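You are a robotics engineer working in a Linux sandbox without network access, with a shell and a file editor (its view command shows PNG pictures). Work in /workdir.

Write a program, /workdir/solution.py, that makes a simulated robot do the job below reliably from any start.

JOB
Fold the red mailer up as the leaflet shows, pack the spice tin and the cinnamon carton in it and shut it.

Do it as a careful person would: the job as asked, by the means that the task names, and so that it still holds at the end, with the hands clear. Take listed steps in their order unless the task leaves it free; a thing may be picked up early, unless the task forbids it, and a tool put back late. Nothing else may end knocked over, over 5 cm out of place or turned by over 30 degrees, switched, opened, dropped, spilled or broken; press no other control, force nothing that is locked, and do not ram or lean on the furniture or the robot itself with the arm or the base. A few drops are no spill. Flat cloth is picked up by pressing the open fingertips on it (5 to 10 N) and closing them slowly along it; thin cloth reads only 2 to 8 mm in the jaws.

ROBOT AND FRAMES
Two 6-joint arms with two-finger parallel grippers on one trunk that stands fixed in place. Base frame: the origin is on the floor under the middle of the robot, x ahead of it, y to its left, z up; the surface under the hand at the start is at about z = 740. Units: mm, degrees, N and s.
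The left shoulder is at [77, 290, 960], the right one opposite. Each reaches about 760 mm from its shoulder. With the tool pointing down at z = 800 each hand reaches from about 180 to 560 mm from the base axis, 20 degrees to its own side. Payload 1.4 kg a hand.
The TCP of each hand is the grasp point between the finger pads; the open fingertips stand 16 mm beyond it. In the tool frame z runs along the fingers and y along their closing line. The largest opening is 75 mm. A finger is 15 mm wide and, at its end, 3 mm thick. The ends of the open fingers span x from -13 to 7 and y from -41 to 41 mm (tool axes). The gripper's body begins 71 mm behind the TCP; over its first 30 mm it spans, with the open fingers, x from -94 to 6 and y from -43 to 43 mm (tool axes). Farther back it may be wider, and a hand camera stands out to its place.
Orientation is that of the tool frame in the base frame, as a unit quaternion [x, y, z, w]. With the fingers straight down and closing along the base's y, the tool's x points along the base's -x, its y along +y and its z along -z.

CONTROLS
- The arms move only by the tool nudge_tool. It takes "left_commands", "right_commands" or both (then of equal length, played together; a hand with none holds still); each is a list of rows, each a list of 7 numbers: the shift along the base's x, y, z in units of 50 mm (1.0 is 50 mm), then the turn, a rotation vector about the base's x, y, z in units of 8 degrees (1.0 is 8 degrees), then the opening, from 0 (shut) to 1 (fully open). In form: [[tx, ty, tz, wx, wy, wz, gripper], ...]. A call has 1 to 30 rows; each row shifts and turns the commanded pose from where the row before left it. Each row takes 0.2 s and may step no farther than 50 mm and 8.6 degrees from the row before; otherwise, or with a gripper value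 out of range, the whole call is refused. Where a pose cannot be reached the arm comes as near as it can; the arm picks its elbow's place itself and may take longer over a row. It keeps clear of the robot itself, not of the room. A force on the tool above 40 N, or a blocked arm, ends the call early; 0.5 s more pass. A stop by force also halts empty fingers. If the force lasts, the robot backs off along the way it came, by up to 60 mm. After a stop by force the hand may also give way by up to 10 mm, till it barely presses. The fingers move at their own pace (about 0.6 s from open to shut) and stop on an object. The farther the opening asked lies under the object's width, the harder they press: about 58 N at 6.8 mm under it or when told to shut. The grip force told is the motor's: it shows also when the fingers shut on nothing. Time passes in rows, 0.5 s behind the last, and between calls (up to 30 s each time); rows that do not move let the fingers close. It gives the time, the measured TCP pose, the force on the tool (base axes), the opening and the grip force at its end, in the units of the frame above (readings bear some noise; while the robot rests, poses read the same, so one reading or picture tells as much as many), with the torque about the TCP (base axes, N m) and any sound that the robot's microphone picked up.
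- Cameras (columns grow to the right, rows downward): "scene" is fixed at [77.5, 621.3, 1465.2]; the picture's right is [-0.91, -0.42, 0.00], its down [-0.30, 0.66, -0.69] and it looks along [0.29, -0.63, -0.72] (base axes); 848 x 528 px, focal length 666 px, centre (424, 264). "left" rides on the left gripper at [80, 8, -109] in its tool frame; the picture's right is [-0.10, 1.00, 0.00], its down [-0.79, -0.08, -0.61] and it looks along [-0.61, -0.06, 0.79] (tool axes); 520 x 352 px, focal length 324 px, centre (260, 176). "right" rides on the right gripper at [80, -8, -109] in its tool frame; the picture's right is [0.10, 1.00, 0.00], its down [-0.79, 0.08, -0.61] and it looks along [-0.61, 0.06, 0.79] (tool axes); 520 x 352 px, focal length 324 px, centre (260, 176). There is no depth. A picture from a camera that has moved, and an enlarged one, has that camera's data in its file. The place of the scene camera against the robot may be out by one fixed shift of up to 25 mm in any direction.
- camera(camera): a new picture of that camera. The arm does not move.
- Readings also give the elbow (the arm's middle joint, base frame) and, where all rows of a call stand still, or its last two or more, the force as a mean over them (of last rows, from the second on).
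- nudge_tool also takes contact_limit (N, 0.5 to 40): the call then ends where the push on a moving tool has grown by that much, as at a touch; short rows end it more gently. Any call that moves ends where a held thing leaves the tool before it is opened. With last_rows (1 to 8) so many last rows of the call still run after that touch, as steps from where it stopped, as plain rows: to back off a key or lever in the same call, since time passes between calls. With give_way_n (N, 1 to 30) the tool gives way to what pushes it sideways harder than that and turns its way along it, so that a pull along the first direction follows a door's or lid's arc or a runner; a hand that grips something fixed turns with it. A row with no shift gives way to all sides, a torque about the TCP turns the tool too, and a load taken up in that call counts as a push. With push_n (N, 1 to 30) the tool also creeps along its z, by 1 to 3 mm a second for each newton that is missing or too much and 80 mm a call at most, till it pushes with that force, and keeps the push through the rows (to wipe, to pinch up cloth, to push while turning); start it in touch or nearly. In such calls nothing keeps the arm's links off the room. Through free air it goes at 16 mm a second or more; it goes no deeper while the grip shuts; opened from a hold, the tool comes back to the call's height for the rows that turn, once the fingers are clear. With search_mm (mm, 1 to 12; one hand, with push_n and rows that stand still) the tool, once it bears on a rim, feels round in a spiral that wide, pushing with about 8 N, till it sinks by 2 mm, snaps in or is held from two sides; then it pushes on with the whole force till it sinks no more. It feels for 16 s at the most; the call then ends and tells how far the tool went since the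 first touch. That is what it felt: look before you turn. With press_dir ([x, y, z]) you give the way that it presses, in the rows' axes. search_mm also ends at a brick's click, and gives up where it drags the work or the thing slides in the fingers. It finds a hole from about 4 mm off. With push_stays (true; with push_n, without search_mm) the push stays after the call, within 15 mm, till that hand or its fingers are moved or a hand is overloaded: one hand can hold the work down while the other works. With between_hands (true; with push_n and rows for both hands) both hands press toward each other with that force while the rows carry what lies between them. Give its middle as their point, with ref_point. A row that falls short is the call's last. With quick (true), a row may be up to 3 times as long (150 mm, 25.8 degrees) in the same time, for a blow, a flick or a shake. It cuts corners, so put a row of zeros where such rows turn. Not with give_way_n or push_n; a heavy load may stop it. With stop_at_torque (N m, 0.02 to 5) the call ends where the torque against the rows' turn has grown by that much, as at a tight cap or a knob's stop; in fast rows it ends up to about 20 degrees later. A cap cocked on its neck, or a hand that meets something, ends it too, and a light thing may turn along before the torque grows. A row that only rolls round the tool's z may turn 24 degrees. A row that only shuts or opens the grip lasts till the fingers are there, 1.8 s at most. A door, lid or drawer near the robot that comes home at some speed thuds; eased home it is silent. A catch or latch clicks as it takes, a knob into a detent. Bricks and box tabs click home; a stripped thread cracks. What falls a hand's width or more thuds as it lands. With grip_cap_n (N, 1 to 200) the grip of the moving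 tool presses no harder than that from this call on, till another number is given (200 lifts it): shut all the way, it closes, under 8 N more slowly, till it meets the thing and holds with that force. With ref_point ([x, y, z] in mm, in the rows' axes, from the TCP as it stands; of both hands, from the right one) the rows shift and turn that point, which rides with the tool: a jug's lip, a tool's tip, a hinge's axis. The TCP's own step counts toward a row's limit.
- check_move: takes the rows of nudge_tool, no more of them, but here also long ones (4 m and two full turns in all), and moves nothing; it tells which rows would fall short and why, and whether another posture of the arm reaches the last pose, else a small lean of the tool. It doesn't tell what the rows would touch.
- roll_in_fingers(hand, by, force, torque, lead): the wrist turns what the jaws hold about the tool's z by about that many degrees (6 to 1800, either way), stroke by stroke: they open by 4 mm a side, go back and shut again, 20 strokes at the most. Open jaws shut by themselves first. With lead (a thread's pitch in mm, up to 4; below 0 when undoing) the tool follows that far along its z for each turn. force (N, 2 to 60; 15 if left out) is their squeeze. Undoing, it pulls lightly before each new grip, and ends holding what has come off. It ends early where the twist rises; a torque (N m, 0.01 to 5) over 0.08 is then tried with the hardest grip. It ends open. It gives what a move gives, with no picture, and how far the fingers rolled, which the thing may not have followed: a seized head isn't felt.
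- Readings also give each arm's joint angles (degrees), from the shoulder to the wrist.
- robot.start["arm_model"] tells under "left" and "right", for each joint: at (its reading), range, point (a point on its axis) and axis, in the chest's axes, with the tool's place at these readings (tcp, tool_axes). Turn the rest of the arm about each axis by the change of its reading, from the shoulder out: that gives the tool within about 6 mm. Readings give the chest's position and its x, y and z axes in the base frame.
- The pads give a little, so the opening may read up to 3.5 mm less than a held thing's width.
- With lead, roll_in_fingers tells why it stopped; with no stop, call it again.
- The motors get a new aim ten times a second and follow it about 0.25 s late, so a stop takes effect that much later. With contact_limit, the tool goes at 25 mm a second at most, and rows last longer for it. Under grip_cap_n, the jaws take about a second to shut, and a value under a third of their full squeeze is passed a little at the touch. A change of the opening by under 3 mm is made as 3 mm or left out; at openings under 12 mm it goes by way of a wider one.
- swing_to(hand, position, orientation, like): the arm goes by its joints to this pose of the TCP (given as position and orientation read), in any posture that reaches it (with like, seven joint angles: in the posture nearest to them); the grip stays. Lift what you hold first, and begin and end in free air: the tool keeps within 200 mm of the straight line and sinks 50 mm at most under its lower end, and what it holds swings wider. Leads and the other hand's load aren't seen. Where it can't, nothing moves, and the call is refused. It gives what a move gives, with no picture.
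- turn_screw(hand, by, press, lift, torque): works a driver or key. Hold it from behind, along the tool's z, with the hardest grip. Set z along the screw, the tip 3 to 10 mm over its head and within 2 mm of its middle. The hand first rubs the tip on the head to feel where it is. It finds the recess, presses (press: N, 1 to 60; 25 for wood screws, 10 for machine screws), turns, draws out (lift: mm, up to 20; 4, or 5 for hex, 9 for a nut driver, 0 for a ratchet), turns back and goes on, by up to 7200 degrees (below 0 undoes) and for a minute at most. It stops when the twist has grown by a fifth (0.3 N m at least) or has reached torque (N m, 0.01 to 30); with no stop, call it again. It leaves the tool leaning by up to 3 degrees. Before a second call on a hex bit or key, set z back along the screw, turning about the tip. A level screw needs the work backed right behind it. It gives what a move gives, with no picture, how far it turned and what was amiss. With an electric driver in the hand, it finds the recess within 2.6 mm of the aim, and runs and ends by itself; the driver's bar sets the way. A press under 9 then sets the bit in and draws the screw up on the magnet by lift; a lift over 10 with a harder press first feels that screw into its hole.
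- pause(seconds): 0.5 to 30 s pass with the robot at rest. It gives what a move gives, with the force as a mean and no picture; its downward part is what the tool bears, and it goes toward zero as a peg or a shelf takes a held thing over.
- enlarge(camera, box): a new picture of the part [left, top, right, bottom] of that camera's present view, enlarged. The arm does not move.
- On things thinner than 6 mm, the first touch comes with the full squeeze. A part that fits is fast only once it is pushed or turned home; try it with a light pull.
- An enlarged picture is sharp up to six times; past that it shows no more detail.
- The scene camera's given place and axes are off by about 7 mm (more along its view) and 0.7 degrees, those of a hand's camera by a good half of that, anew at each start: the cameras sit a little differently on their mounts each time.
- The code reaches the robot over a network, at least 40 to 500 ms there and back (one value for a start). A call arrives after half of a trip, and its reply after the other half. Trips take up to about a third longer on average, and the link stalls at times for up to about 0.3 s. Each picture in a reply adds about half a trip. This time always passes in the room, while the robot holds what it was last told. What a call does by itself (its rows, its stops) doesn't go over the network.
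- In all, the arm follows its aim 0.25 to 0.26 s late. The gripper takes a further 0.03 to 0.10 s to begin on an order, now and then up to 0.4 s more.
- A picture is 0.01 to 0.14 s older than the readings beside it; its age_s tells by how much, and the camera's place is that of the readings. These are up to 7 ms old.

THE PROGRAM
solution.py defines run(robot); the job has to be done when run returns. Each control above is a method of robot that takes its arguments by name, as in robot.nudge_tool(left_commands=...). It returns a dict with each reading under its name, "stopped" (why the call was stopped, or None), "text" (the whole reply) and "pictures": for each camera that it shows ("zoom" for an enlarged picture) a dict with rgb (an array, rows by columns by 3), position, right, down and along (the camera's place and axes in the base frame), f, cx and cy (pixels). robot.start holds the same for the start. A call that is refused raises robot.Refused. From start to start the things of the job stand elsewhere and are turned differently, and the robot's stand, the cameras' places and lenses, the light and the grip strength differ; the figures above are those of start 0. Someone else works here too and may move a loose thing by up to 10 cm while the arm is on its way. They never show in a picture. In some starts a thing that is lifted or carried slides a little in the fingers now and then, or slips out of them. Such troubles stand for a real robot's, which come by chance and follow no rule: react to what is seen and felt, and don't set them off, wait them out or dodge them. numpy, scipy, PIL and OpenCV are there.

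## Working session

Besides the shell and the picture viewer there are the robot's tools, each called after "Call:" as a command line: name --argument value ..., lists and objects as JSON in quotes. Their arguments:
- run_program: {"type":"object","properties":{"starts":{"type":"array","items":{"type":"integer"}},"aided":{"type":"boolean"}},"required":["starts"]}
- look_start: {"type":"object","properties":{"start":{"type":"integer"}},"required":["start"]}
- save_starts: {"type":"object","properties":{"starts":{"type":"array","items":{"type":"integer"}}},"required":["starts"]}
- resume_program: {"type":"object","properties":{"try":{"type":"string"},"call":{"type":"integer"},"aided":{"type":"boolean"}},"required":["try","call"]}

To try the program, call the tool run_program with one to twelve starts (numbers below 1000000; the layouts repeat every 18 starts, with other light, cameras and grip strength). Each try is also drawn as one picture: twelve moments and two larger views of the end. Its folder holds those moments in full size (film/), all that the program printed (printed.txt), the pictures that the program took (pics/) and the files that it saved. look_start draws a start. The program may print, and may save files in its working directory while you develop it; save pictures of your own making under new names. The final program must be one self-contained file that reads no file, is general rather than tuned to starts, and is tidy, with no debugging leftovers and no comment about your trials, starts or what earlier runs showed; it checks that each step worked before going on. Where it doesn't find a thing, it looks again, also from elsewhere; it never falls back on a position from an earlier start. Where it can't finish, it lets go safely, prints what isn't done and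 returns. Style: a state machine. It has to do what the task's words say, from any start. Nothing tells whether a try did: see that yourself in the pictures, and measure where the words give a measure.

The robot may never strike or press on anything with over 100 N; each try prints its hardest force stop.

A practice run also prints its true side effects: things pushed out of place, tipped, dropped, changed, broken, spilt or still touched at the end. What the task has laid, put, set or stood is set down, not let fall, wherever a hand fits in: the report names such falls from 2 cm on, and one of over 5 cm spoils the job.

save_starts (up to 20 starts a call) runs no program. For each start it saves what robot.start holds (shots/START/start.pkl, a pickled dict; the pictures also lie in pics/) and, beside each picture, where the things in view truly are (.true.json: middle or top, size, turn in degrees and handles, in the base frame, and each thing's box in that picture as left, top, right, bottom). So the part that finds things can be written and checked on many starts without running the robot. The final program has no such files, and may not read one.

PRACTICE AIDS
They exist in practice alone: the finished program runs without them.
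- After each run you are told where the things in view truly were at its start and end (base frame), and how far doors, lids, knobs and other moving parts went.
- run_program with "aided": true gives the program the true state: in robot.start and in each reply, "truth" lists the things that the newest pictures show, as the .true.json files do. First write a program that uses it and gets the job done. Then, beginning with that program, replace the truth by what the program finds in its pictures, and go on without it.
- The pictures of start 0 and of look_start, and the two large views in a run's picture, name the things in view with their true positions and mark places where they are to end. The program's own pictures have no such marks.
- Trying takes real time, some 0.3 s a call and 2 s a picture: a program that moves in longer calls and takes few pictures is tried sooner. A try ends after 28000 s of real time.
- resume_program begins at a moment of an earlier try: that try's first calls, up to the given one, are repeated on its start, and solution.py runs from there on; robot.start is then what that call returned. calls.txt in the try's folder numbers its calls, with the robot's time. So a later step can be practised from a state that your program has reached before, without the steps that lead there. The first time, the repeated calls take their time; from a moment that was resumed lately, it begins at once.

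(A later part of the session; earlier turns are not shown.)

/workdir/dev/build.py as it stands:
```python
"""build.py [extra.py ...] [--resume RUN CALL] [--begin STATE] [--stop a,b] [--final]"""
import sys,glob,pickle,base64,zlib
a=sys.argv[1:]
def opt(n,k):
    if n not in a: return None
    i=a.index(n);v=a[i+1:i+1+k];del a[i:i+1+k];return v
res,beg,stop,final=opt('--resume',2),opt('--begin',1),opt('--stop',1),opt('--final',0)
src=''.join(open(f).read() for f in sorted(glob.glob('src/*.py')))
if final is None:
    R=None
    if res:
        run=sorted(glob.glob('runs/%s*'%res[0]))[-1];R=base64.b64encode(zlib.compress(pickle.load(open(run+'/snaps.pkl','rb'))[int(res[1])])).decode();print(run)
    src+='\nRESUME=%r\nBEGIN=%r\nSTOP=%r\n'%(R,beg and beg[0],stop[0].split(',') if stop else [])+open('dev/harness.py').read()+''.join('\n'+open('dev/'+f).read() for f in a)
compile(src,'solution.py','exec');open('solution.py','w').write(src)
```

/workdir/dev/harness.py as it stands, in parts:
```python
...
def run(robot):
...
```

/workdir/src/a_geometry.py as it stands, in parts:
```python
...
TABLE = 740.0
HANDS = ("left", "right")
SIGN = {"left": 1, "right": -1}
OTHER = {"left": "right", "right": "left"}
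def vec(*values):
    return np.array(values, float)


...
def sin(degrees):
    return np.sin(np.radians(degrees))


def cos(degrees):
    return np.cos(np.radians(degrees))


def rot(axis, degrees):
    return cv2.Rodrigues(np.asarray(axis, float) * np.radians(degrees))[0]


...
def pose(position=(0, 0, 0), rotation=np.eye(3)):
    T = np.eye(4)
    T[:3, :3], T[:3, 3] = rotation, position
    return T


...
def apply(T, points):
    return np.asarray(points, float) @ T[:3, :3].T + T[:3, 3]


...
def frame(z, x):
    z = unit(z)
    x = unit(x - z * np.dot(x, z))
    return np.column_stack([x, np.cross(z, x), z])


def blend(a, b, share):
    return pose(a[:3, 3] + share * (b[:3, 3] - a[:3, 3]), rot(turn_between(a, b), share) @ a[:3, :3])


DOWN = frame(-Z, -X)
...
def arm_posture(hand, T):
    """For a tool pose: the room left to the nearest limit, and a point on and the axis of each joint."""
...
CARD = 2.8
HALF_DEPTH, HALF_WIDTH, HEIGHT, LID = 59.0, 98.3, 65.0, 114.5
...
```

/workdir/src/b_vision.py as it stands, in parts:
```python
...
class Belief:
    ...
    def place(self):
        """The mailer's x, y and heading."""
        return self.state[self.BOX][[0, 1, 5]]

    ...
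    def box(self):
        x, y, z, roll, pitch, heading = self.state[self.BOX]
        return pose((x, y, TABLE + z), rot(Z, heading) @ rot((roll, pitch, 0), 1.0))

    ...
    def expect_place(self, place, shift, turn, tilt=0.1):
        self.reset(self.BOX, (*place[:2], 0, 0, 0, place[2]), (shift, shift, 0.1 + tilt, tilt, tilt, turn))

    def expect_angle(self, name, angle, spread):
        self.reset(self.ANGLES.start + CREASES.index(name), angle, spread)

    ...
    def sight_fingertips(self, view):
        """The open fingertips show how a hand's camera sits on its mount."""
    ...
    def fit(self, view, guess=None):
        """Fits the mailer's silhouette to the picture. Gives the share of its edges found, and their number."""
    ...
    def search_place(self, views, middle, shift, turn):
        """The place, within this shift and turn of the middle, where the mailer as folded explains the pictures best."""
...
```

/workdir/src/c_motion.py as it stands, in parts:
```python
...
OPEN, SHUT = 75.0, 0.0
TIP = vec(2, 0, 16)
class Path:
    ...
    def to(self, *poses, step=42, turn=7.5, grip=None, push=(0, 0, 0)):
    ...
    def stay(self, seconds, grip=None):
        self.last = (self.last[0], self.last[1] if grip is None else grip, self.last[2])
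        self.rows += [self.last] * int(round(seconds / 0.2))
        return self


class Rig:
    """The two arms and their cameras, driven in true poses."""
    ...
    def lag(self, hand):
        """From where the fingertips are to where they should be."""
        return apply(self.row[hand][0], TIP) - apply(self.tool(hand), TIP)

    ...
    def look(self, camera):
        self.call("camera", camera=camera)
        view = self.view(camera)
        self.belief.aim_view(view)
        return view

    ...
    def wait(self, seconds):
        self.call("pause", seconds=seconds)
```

```bash
cd /workdir; cat runs/016*/trace.txt | grep -v camera
```

```text
--- survey @0
  1   1.1 survey l:[337 139 242] lag[1 1 2] F[-4  0 -2] w75 r:[ 337 -139  243] lag[ 1 -1  1] F[-4 -2 -3] w75 [329 -13 741 10 t0] 
    fit 0.98/158 [327.7 -17.4   7.7] 
    fit 0.99/159 [333.2 -17.    9. ] 
    fit 0.81/231 [333.  -17.    9.3] 
--- test @4
  5   6.0 test r:[ -58 -311  201] lag[3 2 3] F[2 1 0] w75 [329 -13 741 10 t0] 
  6   8.1 pinch_lift l:[190 113  61] lag[0 0 0] F[0 0 1] w75 [329 -13 741 10 t0] 
    fit 0.92/54 [333.8 -16.8   9.3] 
  8   9.7 pinch_lift l:[190 112  12] lag[0 1 2] F[ 2 -1  1] w75 [329 -13 741 10 t0] 
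  9  11.4 pinch_lift l:[188 113   2] lag[ 3  1 -1] F[-2 -1 13] w75 [329 -13 742 10 t0] 
 10  13.4 pinch_lift l:[188 111   2] lag[3 0 0] F[-6  3 13] w65 [330 -11 742 10 t0] 
 12  16.8 pinch_lift l:[188 104  10] lag[2 4 1] F[-1  1  8] w44 [331 -11 742 10 t0] LLW=3
 14  19.6 pinch_lift l:[189  96  16] lag[2 3 7] F[ 0 -1  8] w31 [331 -9 742 11 t0] LLW=3
 16  23.5 pinch_lift l:[189 114  91] lag[ 1 -2  2] F[ 5 -3 -1] w75 [331 -10 742 11 t0] LLW=3
 18  26.0 pinch_lift l:[  1 202  61] lag[-1 -1  0] F[0 0 2] w75 [331 -10 742 11 t0] LLW=3
    fit 0.73/75 [335.2 -15.9  10.4] 
 20  27.8 pinch_lift l:[ -2 200  10] lag[2 0 3] F[-2  2  1] w75 [331 -10 742 11 t0] LLW=3
 21  29.5 pinch_lift l:[ -1 202   1] lag[ 3 -1  0] F[ 1  1 13] w75 [331 -10 742 11 t0] LLW=3
 22  31.5 pinch_lift l:[ -2 200   1] lag[ 3 -1  0] F[ 0  3 11] w68 [331 -8 742 11 t0] LLW=3
 24  34.0 pinch_lift l:[ -2 197  12] lag[4 0 0] F[-3  4  9] w67 [331 -8 741 11 t0] LIW=9 LLW=3 LWT=9
 26  37.4 pinch_lift l:[  2 183  17] lag[0 5 8] F[ 2 -2  4] w36 [332 -10 742 11 t0] LIW=7 LLW=3
 28  41.2 pinch_lift l:[  0 201  92] lag[0 0 1] F[ 1 -2 -1] w75 [332 -9 742 11 t0] LIW=7 LLW=3 LWT=2
 30  43.4 test l:[ 55 344 201] lag[ 1 -2  3] F[-5  0 -3] w75 [332 -9 742 11 t0] LIW=7 LLW=3 LWT=2
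 31  46.2 pinch_lift r:[ 191 -113   66] lag[-1  1 -4] F[-2 -2  2] w75 [332 -9 742 11 t0] LIW=7 LLW=3 LWT=2
    fit 0.90/47 [333.6 -12.3  10.6] 
 33  47.8 pinch_lift r:[ 191 -113   16] lag[-1  0 -3] F[-1 -1  2] w75 [332 -9 742 11 t0] LIW=7 LLW=3 LWT=2
 34  49.5 pinch_lift r:[ 188 -113    2] lag[ 1  0 -1] F[-2 -1 16] w75 [332 -9 742 11 t0] LIW=7 LLW=3 LWT=2
 35  51.4 pinch_lift r:[ 188 -112    2] lag[1 3 0] F[-3 -3 16] w66 [333 -11 742 10 t0] LIW=7 LLW=3 LWT=2
 37  54.7 pinch_lift r:[ 189 -106   10] lag[ 0 -1  1] F[-3 -1 12] w44 [334 -11 742 10 t0] LIW=7 LLW=3 LWT=2 RLW=3
 39  57.6 pinch_lift r:[190 -96  16] lag[-1 -3  7] F[-3 -1 10] w31 [334 -13 742 10 t0] LIW=7 LLW=3 LWT=2 RLW=3
 41  61.9 pinch_lift r:[ 188 -113   89] lag[2 0 3] F[ 7  2 -1] w75 [329 -12 742 11 t0] LIW=7 LLW=3 LWT=2 RLW=3
 43  64.3 pinch_lift r:[  -1 -198   62] lag[ 1 -2  0] F[0 0 2] w75 [329 -12 742 11 t0] LIW=7 LLW=3 LWT=3 RLW=3
    fit 0.88/84 [332.  -16.5  10.3] 
 45  65.9 pinch_lift r:[  -2 -199   14] lag[ 2 -2  0] F[-2  0  2] w75 [329 -12 742 11 t0] LIW=7 LLW=3 LWT=3 RLW=3
 46  67.6 pinch_lift r:[  -3 -201    1] lag[ 5 -1  0] F[ 0  2 13] w75 [329 -12 742 11 t0] LIW=7 LLW=3 LWT=3 RLW=3
 47  69.6 pinch_lift r:[  -3 -200    1] lag[5 0 0] F[ 0  0 13] w68 [330 -15 742 11 t0] LIW=7 LLW=3 LWT=3 RLW=3
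 49  72.6 pinch_lift r:[  -3 -198   12] lag[5 0 0] F[-2 -1 12] w64 [330 -14 742 11 t0] LIW=7 LLW=3 LWT=3 RIW=10 RLW=3 RWT=8
 51  75.5 pinch_lift r:[  -2 -189   26] lag[ 4  0 -1] F[ 0  0 11] w56 [330 -12 742 11 t0] LIW=7 LLW=3 LWT=3 RIW=42 RLW=3 RWT=3
 53  79.2 pinch_lift r:[  -3 -199   91] lag[ 3 -1  2] F[ 4  1 -1] w75 [330 -12 742 11 t0] LIW=7 LLW=3 LWT=3 RIW=17 RLW=3
--- end @54
--- survey @0
  1   1.1 survey l:[337 138 244] lag[1 2 0] F[-5  2 -4] w75 r:[ 337 -139  244] lag[ 1 -1  0] F[-4 -1 -2] w75 [335 3 741 -20 t0] 
    fit 0.99/171 [341.7  -3.5 -17.8] 
    fit 0.99/152 [334.5   0.8 -20.4] 
    fit 1.00/245 [334.4   1.1 -20.8] 
--- test @4
  5   5.8 test r:[ 113 -308  203] lag[-1 -3  1] F[ 0  0 -1] w75 [335 3 741 -20 t0] 
  6   8.3 pinch_lift l:[191 114  62] lag[-1 -1 -1] F[-3  1  1] w75 [335 3 741 -20 t0] 
    fit 1.00/56 [333.6   0.2 -21.1] 
  8   9.8 pinch_lift l:[190 113  15] lag[ 0  0 -1] F[-1  1  2] w75 [335 3 741 -20 t0] 
  9  11.8 pinch_lift l:[187 113   1] lag[2 0 0] F[-7  2 15] w75 [335 3 742 -20 t0] 
 10  13.7 pinch_lift l:[188 112   2] lag[ 1 -3  0] F[-6  1 12] w68 [337 4 742 -20 t0] 
 12  16.1 pinch_lift l:[189 109  12] lag[ 1 -2  0] F[-8  2 12] w63 [337 4 742 -20 t0] LLW=20
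 14  19.1 pinch_lift l:[190  94  15] lag[0 5 9] F[-3  1 10] w30 [337 4 742 -20 t0] LLW=8
 16  23.0 pinch_lift l:[189 112  90] lag[1 1 3] F[ 7 -1  0] w75 [335 4 742 -20 t0] LLW=8
 18  25.4 pinch_lift l:[  1 203  62] lag[-1 -2 -1] F[ 1 -1  1] w75 [335 4 742 -20 t0] LLW=8
    fit 0.79/56 [334.2   0.7 -20.6] 
 20  26.9 pinch_lift l:[  1 202  14] lag[-1 -1 -1] F[-2  1  2] w75 [335 4 742 -20 t0] LLW=8
 21  28.6 pinch_lift l:[ -1 201   2] lag[ 0 -1  0] F[-2  0 11] w75 [335 4 742 -20 t0] LLW=8
 22  30.6 pinch_lift l:[ -1 199   2] lag[ 0 -2  0] F[ 0  1 10] w68 [336 6 742 -20 t0] LLW=8
 24  33.1 pinch_lift l:[  0 197  12] lag[ 0 -1 -1] F[-2  2  9] w68 [336 6 741 -20 t0] LIW=9 LLW=8 LWT=9
 26  35.9 pinch_lift l:[  0 187  26] lag[-1 -1 -2] F[-2  2 10] w64 [336 5 741 -20 t0] LIW=30 LLW=8 LWT=17
 28  39.5 pinch_lift l:[  0 200  91] lag[0 1 1] F[-4 -1 -1] w75 [336 5 742 -20 t0] LIW=10 LLW=8 LWT=3
 30  41.5 test l:[-123  305  202] lag[1 1 2] F[ 1  1 -1] w75 [336 5 742 -20 t0] LIW=10 LLW=8 LWT=3
 31  43.9 pinch_lift r:[ 189 -114   62] lag[1 1 0] F[-2  0  2] w75 [336 5 742 -20 t0] LIW=10 LLW=8 LWT=3
    fit 1.00/57 [333.    3.4 -20.1] 
 33  45.3 pinch_lift r:[ 190 -113   13] lag[0 1 0] F[-1 -2  2] w75 [336 5 742 -20 t0] LIW=10 LLW=8 LWT=3
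 34  47.0 pinch_lift r:[ 188 -113    1] lag[3 1 0] F[-2 -2 17] w75 [336 5 742 -20 t0] LIW=10 LLW=8 LWT=3
 35  49.0 pinch_lift r:[ 188 -111    1] lag[2 2 0] F[-4 -5 14] w66 [336 4 742 -20 t0] LIW=10 LLW=8 LWT=3
 37  51.9 pinch_lift r:[ 189 -109   11] lag[2 3 0] F[ 0 -2 12] w59 [336 4 742 -20 t0] LIW=10 LLW=8 LWT=3 RLW=20
 39  54.7 pinch_lift r:[188 -99  15] lag[3 1 9] F[-1 -2  9] w31 [335 5 742 -20 t0] LIW=10 LLW=8 LWT=3 RLW=11
 41  58.5 pinch_lift r:[ 189 -113   91] lag[1 0 2] F[ 3  5 -1] w75 [334 6 742 -20 t0] LIW=10 LLW=8 LWT=3 RLW=11
 43  61.0 pinch_lift r:[   0 -199   61] lag[ 0 -2  0] F[0 2 2] w75 [334 6 742 -20 t0] LIW=10 LLW=8 LWT=3 RLW=11
    fit 0.66/59 [333.5   2.8 -20.6] 
 45  62.4 pinch_lift r:[  -1 -200   15] lag[ 1 -1 -1] F[0 0 2] w75 [334 6 742 -20 t0] LIW=10 LLW=8 LWT=3 RLW=11
 46  64.1 pinch_lift r:[  -1 -202    1] lag[2 0 0] F[-2  0 13] w75 [334 6 742 -20 t0] LIW=10 LLW=8 LWT=3 RLW=11
 47  66.0 pinch_lift r:[  -2 -200    1] lag[3 1 0] F[-1 -2 13] w69 [334 4 742 -20 t0] LIW=10 LLW=8 LWT=3 RLW=11
 49  68.9 pinch_lift r:[  -2 -198   12] lag[3 0 0] F[ 0 -2 11] w66 [334 4 742 -20 t0] LIW=10 LLW=8 LWT=3 RIW=11 RLW=11 RWT=7
 51  72.2 pinch_lift r:[   0 -182   14] lag[ 0 -7 10] F[ 0 -4  6] w30 [336 5 742 -20 t0] LIW=10 LLW=8 LWT=3 RIW=6 RLW=11
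 53  76.0 pinch_lift r:[   0 -201   92] lag[0 0 0] F[-1  1  0] w75 [336 5 742 -20 t0] LIW=10 LLW=8 LWT=3 RIW=6 RLW=11
--- end @54
```

```bash
cd /workdir; cat > src/e_job.py <<'E'


# ---------------------------------------------------------------- hand poses in the mailer's frame
# Poses are written for the left hand; `Job.at` mirrors them for the right.

FLIP = np.diag([1.0, -1, 1, 1])
OVERFOLD = 141.0


def flat_hand(lean, swing=0.0):
    """Fingers closing along v and camera to the front; leant out to the side, then swung round to the front."""
    return rot(Z, swing) @ rot(X, -lean) @ DOWN


def edge_hand(lean, forward=0.0):
    """Fingers closing along u and camera to the side; leant out to the side, then to the front."""
    return rot(Y, -forward) @ rot(X, -lean) @ frame(-Z, Y)


def tip_at(point, rotation, tip=TIP):
    return pose(np.asarray(point, float) - rotation @ tip, rotation)


def finger(rotation, direction, opening=OPEN):
    """The tip, in the tool's frame, of the finger that lies farther in this direction."""
    return TIP + np.sign(rotation[:, 1] @ direction) * opening / 2 * Y


def raised(T, height):
    return pose(height * Z) @ T


def down(newtons):
    return -newtons * Z


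# ---------------------------------------------------------------- the job

class Job:
    def __init__(self, robot):
        self.rig = Rig(robot)

    @property
    def belief(self):
        return self.rig.belief

    def at(self, hand, T):
        return self.belief.box @ (T if hand == "left" else FLIP @ T @ FLIP)

    def towards(self, hand, direction):
        return self.belief.box[:3, :3] @ (vec(1, SIGN[hand], 1) * direction)

    def reach_room(self, hand, poses):
        return min(arm_posture(hand, self.at(hand, T))[0] for T in poses)

    def go(self, hand, *poses, **options):
        return self.rig.path(hand).to(*[self.at(hand, T) for T in poses], **options)

    def observe(self, camera, search=False):
        view = self.rig.look(camera)
        guess = self.belief.search_place([view], self.belief.place, 42, 6) if search else None
        return self.belief.fit(view, guess)

    def press(self, hand, T, newtons, grip=SHUT):
        """The path that comes down on the card at T and presses on it."""
        return (self.go(hand, raised(T, 70), grip=grip).to(self.at(hand, raised(T, 10))).stay(0.2)
                .to(self.at(hand, T), push=down(3)).to(self.at(hand, T), push=down(newtons)))

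    def rise(self, hand, height):
        path = self.rig.path(hand)
        return path.to(path.last[0]).to(raised(path.last[0], height))

    # ------------------------------------------------------------ states

    def survey(self):
        rig, belief = self.rig, self.belief
        rig.run(*[rig.path(hand).to(pose((340, SIGN[hand] * 140, 1000), DOWN), grip=OPEN) for hand in HANDS])
        views = [rig.look(hand) for hand in HANDS] + [rig.look("scene")]
        for view in views[:2]:
            belief.sight_fingertips(view)
        belief.expect_place(belief.search_place(views, (380, 0, 0), 224, 54), 40, 10)
        for view in views:
            belief.fit(view, belief.search_place([view], belief.place, 42, 6))
        self.bench = vec(np.clip(belief.place[0] - 30, 380, 410), 0, 0)
        return "draw_near"

    def slide_to(self, place):
        """Both hands press on the floor and slide the mailer over the table."""
        rig, start, goal = self.rig, self.belief.box, pose((*place[:2], TABLE), rot(Z, place[2]))
        spot = tip_at((-5, 68, CARD), edge_hand(33))

        def hold(hand, box):
            sided = spot if hand == "left" else FLIP @ spot @ FLIP
            return tip_at(apply(box @ sided, TIP), blend(box, pose(), 0.6)[:3, :3] @ sided[:3, :3])

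        rig.run(*[rig.path(hand).to(raised(hold(hand, start), 90), grip=SHUT).to(raised(hold(hand, start), 10)).stay(0.2)
                  .to(hold(hand, start), push=down(7)).stay(0.2)
                  .to(hold(hand, goal), step=15, turn=3, push=down(7)).stay(0.4)
                  .to(hold(hand, goal)).to(raised(hold(hand, goal), 30)) for hand in HANDS])
        self.belief.expect_place(place, 12, 4)
        self.look_over()

    def look_over(self):
        self.rig.run(*[self.go(hand, tip_at((-70, 140, 150), edge_hand(10)), grip=OPEN) for hand in HANDS])
        for hand in HANDS:
            self.observe(hand)

    def draw_near(self):
        if self.belief.place[0] > 395:
            self.slide_to(self.belief.place * (1, 0.5, 1) - (40, 0, 0))
        return "prise_wing"

    def prise(self, hand, edge, outward, camera_side, tip_back, rocks, gap):
        """One open finger pins the card, the other pinches a flat flap's edge and rocks it up; it stays a little raised."""
        rig = self.rig
        upright = rot(np.cross(Z, camera_side), tip_back) @ frame(-Z, camera_side)
        pin = edge + (gap - OPEN) * outward + CARD * Z

        def rocked(angle, opening=OPEN):
            return tip_at(pin, rot(np.cross(outward, Z), angle) @ upright, finger(upright, -outward, opening))

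        level, bite = rocked(-2.2), OPEN - gap
        rig.run(self.go(hand, raised(level, 110), raised(level, 60), grip=OPEN))
        self.belief.expect_place(self.belief.place, 8, 2)
        self.observe(hand)
        rig.run(self.go(hand, raised(level, 12), step=25))
        trim = pose(rig.lag(hand) * (1, 1, 0))
        for angle in rocks:
            path = rig.path(hand).to(trim @ self.at(hand, level), step=8, push=rig.row[hand][2])
            path.to(path.last[0], push=down(12)).to(trim @ self.at(hand, rocked(-2.2, bite)), push=down(12), grip=bite - 14).stay(1.2)
            path.to(trim @ self.at(hand, rocked(angle, bite - angle / 8)), push=down(12))
            rig.run(path, grip_cap_n=8)
            rig.run(rig.path(hand).stay(0.4, grip=OPEN).to(trim @ self.at(hand, rocked(angle)), push=down(8)))
        rig.run(self.rise(hand, 15).to(self.at(hand, raised(level, 70))), grip_cap_n=200)

    def prise_wing(self):
        options = [(hand, back) for back in (10, 20, 30, 38) for hand in HANDS]

        def room(option):
            upright = rot(Y, -option[1]) @ DOWN
            return min(self.reach_room(option[0], [tip_at((190, 110, 0), rot(X, a) @ upright) for a in (0, 36)]), 12) - option[1] / 10

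        hand, back = max(options, key=room)
        self.worker = hand
        self.rig.run(self.go(OTHER[hand], tip_at((-25, 150, 140), edge_hand(25))))
        self.prise(hand, vec(190, 143.3, 0), Y, -X, back, (14, 36), 7)
        self.belief.expect_angle(hand + " wing", 18, 8)
        return "raise_back"

    def raise_back(self):
        rig, hand, holder = self.rig, self.worker, OTHER[self.worker]
        swing = next((s for s in (0, 10, 20, 30, 40) if self.reach_room(hand, [tip_at((195, 110, 0), flat_hand(50, s))]) > 10), 45)

        def behind(angle, v=80, radius=135):
            fade = np.clip(1.3 - angle / 70, 0, 1)
            return tip_at((HALF_DEPTH + radius * cos(angle), v, radius * sin(angle)), flat_hand(50, swing * fade))

        def under(v, z):
            return tip_at((195 - (v - 120) * np.tan(np.radians(swing)) / 2, v, z), flat_hand(50, swing))

        rig.run(self.go(hand, under(158, 70), under(158, 15), grip=SHUT),
                self.press(holder, tip_at((-22, 55, CARD), edge_hand(28)), 12))
        rig.run(self.go(hand, under(156, 4), step=8).to(self.at(hand, under(125, 4)), step=12))
        rig.run(self.go(hand, under(105, 14), behind(14, 90), behind(28), step=15))
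        rig.run(self.go(hand, *[behind(a) for a in (42, 56, 70, 84, 98)], step=35).stay(1.5))
        rig.run(self.go(hand, *[behind(a, 75, 120) for a in (80, 62, 45)]))
        rig.run(self.rise(holder, 50).to(self.at(holder, tip_at((-20, 160, 70), edge_hand(28)))))
        rig.run(self.press(holder, tip_at((-15, 180, CARD), flat_hand(0) @ rot(Z, -45)), 14, grip=60))
        rig.run(self.go(hand, *[behind(a, 60, 105) for a in (65, 85, 105, 120, 132, 143)], step=35)
                .to(self.at(hand, behind(143, 60, 105)), push=self.towards(hand, vec(-1.5, 0, -2))))
        rig.wait(5)
        rig.run(self.go(hand, *[behind(a, 65, 110) for a in (125, 105, 85, 66)], behind(66, 175, 110)))
        rig.run(self.rise(holder, 60), self.go(hand, tip_at((60, 210, 130), flat_hand(40)), tip_at((-30, 190, 150), edge_hand(20))))
        self.belief.expect_place(self.belief.place, 8, 3)
        for name, angle, spread in (("back", 78, 8), ("lid", 5, 8), (hand + " wing", 15, 12)):
            self.belief.expect_angle(name, angle, spread)
        self.look_over()
        return "centre"

    def centre(self):
        self.slide_to(self.bench)
        return "raise_front"

    def raise_front(self):
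        rig, hand, holder = self.rig, "left", "right"
        rig.run(self.press(holder, tip_at((30, 78, CARD), edge_hand(35, 10)), 12))
        self.prise(hand, vec(-124, 50, 0), -X, Y, 15, (12, 24), 5)

        def behind(angle, radius):
            rotation = edge_hand(15, np.interp(angle, (55, 120), (28, 0)))
            return tip_at((-HALF_DEPTH - radius * cos(angle), 50, radius * sin(angle)), rotation, finger(rotation, -X))

        rig.run(self.go(hand, raised(behind(3, 74), 50), raised(behind(3, 74), 10)).to(self.at(hand, behind(3, 72)), step=8))
        rig.run(self.go(hand, *[behind(a, r) for a, r in ((4, 58), (15, 53), (30, 48), (50, 44))], step=8))
        rig.run(self.go(hand, *[behind(a, 44) for a in (75, 100, 122, 143)], step=20)
                .to(self.at(hand, behind(143, 44)), push=self.towards(hand, vec(3, 0, -4))))
        rig.wait(5)
        rig.run(self.go(hand, *[behind(a, 48) for a in (120, 90, 60)], raised(behind(60, 48), 70)))
        rig.run(self.rise(holder, 70))
        self.belief.expect_place(self.belief.place, 6, 2)
        self.belief.expect_angle("front", 78, 8)
        self.look_over()
        return None

    def step(self, state):
        return getattr(self, state)()

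    def work(self, state="survey"):
        while state:
            state = self.step(state)
E
python3 dev/build.py; time python3 dev/mock.py $(seq 0 17) 2>&1 | grep -v '^  \|^$' | cut -c1-220
```

```text
start 0 104s 49 calls 11 pics
start 1 106s 49 calls 11 pics
start 2 105s 49 calls 11 pics
start 3 105s 49 calls 11 pics
start 4 113s 53 calls 13 pics
start 5 106s 49 calls 11 pics
start 6 106s 49 calls 11 pics
start 7 105s 49 calls 11 pics
start 8 106s 49 calls 11 pics
start 9 106s 49 calls 11 pics
start 10 ^^^^^^^^^^^^^^^^^^^^^^^^^^^^^^^^^^^^^^^^^^^^^^^^^^^^^^^^^^^^^^^^
sol.Snag: the left hand cannot reach [171.  42. 828.]
36s 19 calls 4 pics
start 11 107s 49 calls 11 pics
start 12 113s 53 calls 13 pics
start 13 ^^^^^^^^^^^^^^^^^^^^^^^^^^^^^^^^^^^^^^^^^^^^^^^^^^^^^^^^^^^^^^^^
sol.Snag: the left hand cannot reach [529.  94. 881.]
39s 20 calls 6 pics
start 14 106s 49 calls 11 pics
start 15 104s 49 calls 11 pics
start 16 ^^^^^^^^^^^^^^^^^^^^^^^^^^^^^^^^^^^^^^^^^^^^^^^^^^^^^^^^^^^^^^^^
sol.Snag: the left hand cannot reach [219. 176. 813.]
43s 20 calls 4 pics
start 17 107s 49 calls 11 pics
raise_front hands 0:24@43 1:23@43 2:24@43 3:24@43 4:24@47 5:23@43 6:24@43 7:23@43 8:23@43
raise_front/prise hands 0:14@40 1:13@40 2:14@40 3:14@40 4:14@44 5:13@40 6:14@40 7:14@40 8:13@40
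raise_back right plate 1:-10@21 5:9@20 6:8@20 7:-11@21 14:-13@21 15:9@21
raise_back right cinnamon carton 1:8@15
raise_back left plate 2:-13@21 8:6@21 10:-14@19
raise_back left spice tin 2:7@15 3:10@15 4:11@19 11:10@15
prise_wing left plate 10:7@5
raise_back left reach 11:4@24
prise_wing/prise left reach 13:-0@15
real	1m17.542s
user	1m14.336s
sys	0m7.818s
```

```bash
cd /workdir && ls -la . src dev && wc -l src/*.py dev/*.py && cat src/a_geometry.py
```

```text
.:
total 72
drwxr-xr-x  8 agent agent  4096 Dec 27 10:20 .
drwxr-xr-x 22 root  root   4096 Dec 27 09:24 ..
drwxr-xr-x  2 agent agent  4096 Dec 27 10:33 dev
drwxr-xr-x  2 agent agent  4096 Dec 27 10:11 pics
drwxr-xr-x 22 agent agent  4096 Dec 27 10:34 runs
drwxr-xr-x 20 agent agent  4096 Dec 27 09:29 shots
-rw-r--r--  1 agent agent 40727 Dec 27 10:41 solution.py
drwxr-xr-x  2 agent agent  4096 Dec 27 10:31 src
drwxr-xr-x  3 agent agent  4096 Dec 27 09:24 start0

dev:
total 1572
drwxr-xr-x 2 agent agent    4096 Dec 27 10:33 .
drwxr-xr-x 8 agent agent    4096 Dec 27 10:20 ..
-rw-r--r-- 1 agent agent     951 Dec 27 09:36 a1.py
-rw-r--r-- 1 agent agent    1324 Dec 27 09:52 a2.py
-rw-r--r-- 1 agent agent    1074 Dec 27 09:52 a3.py
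-rw-r--r-- 1 agent agent     605 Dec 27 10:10 a4.py
-rw-r--r-- 1 agent agent     885 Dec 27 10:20 a5.py
-rw-r--r-- 1 agent agent    1977 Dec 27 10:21 a6.py
-rw-r--r-- 1 agent agent    1894 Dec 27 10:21 a7.py
-rw-r--r-- 1 agent agent    2673 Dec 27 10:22 a8.py
-rw-r--r-- 1 agent agent     841 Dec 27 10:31 build.py
-rw-r--r-- 1 agent agent     932 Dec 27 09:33 e1.py
-rw-r--r-- 1 agent agent     930 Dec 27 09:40 e2.py
-rw-r--r-- 1 agent agent    1478 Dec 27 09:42 e3.py
-rw-r--r-- 1 agent agent    1089 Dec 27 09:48 e4.py
-rw-r--r-- 1 agent agent     928 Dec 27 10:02 e5.py
-rw-r--r-- 1 agent agent    1448 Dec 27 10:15 e6.py
-rw-r--r-- 1 agent agent    2757 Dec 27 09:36 geo0.py
-rw-r--r-- 1 agent agent    1295 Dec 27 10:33 hand.py
-rw-r--r-- 1 agent agent    4117 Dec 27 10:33 harness.py
-rw-r--r-- 1 agent agent    7080 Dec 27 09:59 lib0.py
-rw-r--r-- 1 agent agent     815 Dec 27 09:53 mk.py
-rw-r--r-- 1 agent agent    4840 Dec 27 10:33 mock.py
-rw-r--r-- 1 agent agent     988 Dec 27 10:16 model.py
-rw-r--r-- 1 agent agent    1448 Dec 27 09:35 mont.py
-rw-r--r-- 1 agent agent 1478341 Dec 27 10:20 pnp.pkl
-rw-r--r-- 1 agent agent    3256 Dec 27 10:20 pnp.py
-rw-r--r-- 1 agent agent     658 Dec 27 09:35 rect.py
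-rw-r--r-- 1 agent agent    1282 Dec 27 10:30 t1.py
-rw-r--r-- 1 agent agent    1461 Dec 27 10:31 x1.py

src:
total 52
drwxr-xr-x 2 agent agent  4096 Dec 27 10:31 .
drwxr-xr-x 8 agent agent  4096 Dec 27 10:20 ..
-rw-r--r-- 1 agent agent  5982 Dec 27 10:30 a_geometry.py
-rw-r--r-- 1 agent agent 15270 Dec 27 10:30 b_vision.py
-rw-r--r-- 1 agent agent  5495 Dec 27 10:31 c_motion.py
-rw-r--r-- 1 agent agent  9831 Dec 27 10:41 e_job.py
  163 src/a_geometry.py
  294 src/b_vision.py
  122 src/c_motion.py
  210 src/e_job.py
   16 dev/a1.py
   24 dev/a2.py
   21 dev/a3.py
   11 dev/a4.py
   18 dev/a5.py
   30 dev/a6.py
   31 dev/a7.py
   45 dev/a8.py
   14 dev/build.py
   20 dev/e1.py
   19 dev/e2.py
   28 dev/e3.py
   23 dev/e4.py
   19 dev/e5.py
   30 dev/e6.py
   40 dev/geo0.py
   19 dev/hand.py
   64 dev/harness.py
  133 dev/lib0.py
   14 dev/mk.py
   66 dev/mock.py
   19 dev/model.py
   23 dev/mont.py
   57 dev/pnp.py
   16 dev/rect.py
   18 dev/t1.py
   21 dev/x1.py
 1628 total
import copy

import cv2
import numpy as np
from scipy.spatial.transform import Rotation

# ---------------------------------------------------------------- geometry (mm, degrees)

X, Y, Z = np.eye(3)
TABLE = 740.0
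HANDS = ("left", "right")
SIGN = {"left": 1, "right": -1}
OTHER = {"left": "right", "right": "left"}


def vec(*values):
    return np.array(values, float)


def unit(v):
    return np.asarray(v, float) / np.linalg.norm(v)


def sin(degrees):
    return np.sin(np.radians(degrees))


def cos(degrees):
    return np.cos(np.radians(degrees))


def rot(axis, degrees):
    return cv2.Rodrigues(np.asarray(axis, float) * np.radians(degrees))[0]


def turn_between(a, b):
    """Rotation vector, in degrees, that turns pose a into pose b."""
    return Rotation.from_matrix(b[:3, :3] @ a[:3, :3].T).as_rotvec(degrees=True)


def pose(position=(0, 0, 0), rotation=np.eye(3)):
    T = np.eye(4)
    T[:3, :3], T[:3, 3] = rotation, position
    return T


def inv(T):
    return pose(-T[:3, 3] @ T[:3, :3], T[:3, :3].T)


def apply(T, points):
    return np.asarray(points, float) @ T[:3, :3].T + T[:3, 3]


def about(point, axis, degrees):
    R = rot(axis, degrees)
    return pose(point - R @ point, R)


def twist(six):
    return pose(six[:3], rot(six[3:], 1.0))


def frame(z, x):
    z = unit(z)
    x = unit(x - z * np.dot(x, z))
    return np.column_stack([x, np.cross(z, x), z])


def blend(a, b, share):
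    return pose(a[:3, 3] + share * (b[:3, 3] - a[:3, 3]), rot(turn_between(a, b), share) @ a[:3, :3])


DOWN = frame(-Z, -X)

# ---------------------------------------------------------------- the arms

JOINT_LOW = vec(-148, -88, 2, -88, 2, -118)
JOINT_HIGH = vec(173, 118, 175, 88, 178, 118)
UPPER_ARM, FOREARM, WRIST_LINK = 264.0, 252.24, 73.9


def arm_posture(hand, T):
    """For a tool pose: the room left to the nearest limit, and a point on and the axis of each joint."""
    mirror = vec(1, SIGN[hand], 1)
    x, z = T[:3, 0] * mirror, T[:3, 2] * mirror
    base = vec(60, 300, 960)
    wrist = T[:3, 3] * mirror - 166.5 * z - 44 * x
    out = unit((wrist - base) * vec(1, 1, 0))
    across = vec(-out[1], out[0], 0)
    link = unit(z - (z @ across) * across)
    normal = np.cross(link, across)
    shoulder, fore_end = base + 20 * out, wrist - WRIST_LINK * link
    r, h = (fore_end - shoulder) @ out, (fore_end - shoulder)[2]
    bend = np.arccos(np.clip((r * r + h * h - UPPER_ARM ** 2 - FOREARM ** 2) / (2 * UPPER_ARM * FOREARM), -1, 1))
    lift = np.arctan2(r, h) - np.arctan2(FOREARM * np.sin(bend), UPPER_ARM + FOREARM * np.cos(bend))
    elbow = shoulder + UPPER_ARM * (np.sin(lift) * out + np.cos(lift) * Z)
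    pitch = np.arctan2(link @ out, link[2]) % (2 * np.pi)
    bend += np.radians(13.76)
    angles = np.degrees([-np.arctan2(out[1], out[0]), lift, bend, pitch - lift - bend,
                         np.arccos(-z @ across), np.arctan2(np.cross(normal, x) @ z, -normal @ x)])
    room = min((angles - JOINT_LOW).min(), (JOINT_HIGH - angles).min(), (505 - np.hypot(r, h)) / 2)
    points = np.array([base, shoulder, elbow, fore_end, wrist, wrist]) * mirror
    axes = np.array([-Z, across, across, across, normal, -z]) * mirror * SIGN[hand]
    return room, points, axes, angles


# ---------------------------------------------------------------- the mailer
# Its frame lies on the table under the middle of the floor: u toward the lid, v to the left.

CARD = 2.8
HALF_DEPTH, HALF_WIDTH, HEIGHT, LID = 59.0, 98.3, 65.0, 114.5


def mirrored(half):
    return half + [(u, -v) for u, v in half[::-1] if v]


def blank_panels():
    """name: (parent, a point of its crease, its direction away from the crease, its outline), all when flat."""
    panels = {
        "floor": (None, (0, 0), (0, 0), mirrored([(59, 98.3), (-59, 98.3)])),
        "front": ("floor", (-59, 0), (-1, 0), mirrored([(-59, 95.5), (-124, 95.5), (-124, 10), (-117, 7), (-114, 0)])),
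        "back": ("floor", (59, 0), (1, 0), mirrored([(124, 95.5), (59, 95.5)])),
        "lid": ("back", (124, 0), (1, 0), mirrored([(238.5, 87.8), (124, 87.8)])),
        "tuck": ("lid", (238.5, 0), (1, 0),
                 mirrored([(296.5, 59), (294.7, 68.2), (289.5, 76), (281.7, 81.2), (272.5, 83), (238.5, 83)])),
    }
    ear = [(121.3, 95), (119.3, 125.5), (106, 150.2), (65.3, 150.2), (62, 146.7), (62, 95)]
    wing = [(231.3, 87), (211.8, 143.3), (174.5, 143.3), (160, 134.5), (148.7, 124.8), (138.5, 114.5),
            (131, 105), (127.5, 96), (127.5, 87)]
    for side, s in SIGN.items():
        for name, parent, v, outline in (
                ("front ear", "front", 95, [(-u, v) for u, v in ear]),
                ("back ear", "back", 95, ear),
                ("wing", "lid", 87, wing),
                ("outer", "floor", 98.3, [(60.2, 98.3), (60.2, 163.4), (-60.2, 163.4), (-60.2, 98.3)]),
                ("top", side + " outer", 163.4, [(56, 163.4), (56, 170.2), (-56, 170.2), (-56, 163.4)]),
                ("inner", side + " top", 170.2, [(56, 170.2), (52.7, 233.3), (-52.7, 233.3), (-56, 170.2)])):
            panels[f"{side} {name}"] = (parent, (0, s * v), (0, s), [(a, s * b) for a, b in outline])
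    return {name: (parent, vec(*crease, CARD / 2), vec(*away, 0), np.array(outline, float))
            for name, (parent, crease, away, outline) in panels.items()}


PANELS = blank_panels()
CREASES = [name for name in PANELS if name != "floor"]
CREASE_AXIS = {name: np.cross(PANELS[name][2], Z) for name in CREASES}


def panel_poses(angles):
    """Where each panel's flat coordinates lie in the mailer's frame when it is folded by these angles."""
    poses = {"floor": np.eye(4)}
    for name in CREASES:
        parent, crease = PANELS[name][:2]
        poses[name] = poses[parent] @ about(crease, CREASE_AXIS[name], angles.get(name, 0.0))
    return poses


def slab(outline, low, high):
    return np.array([[(u, v, z) for u, v in outline] for z in (low, high)], float)


SLABS = {name: slab(panel[3], 0, CARD) for name, panel in PANELS.items()}
```

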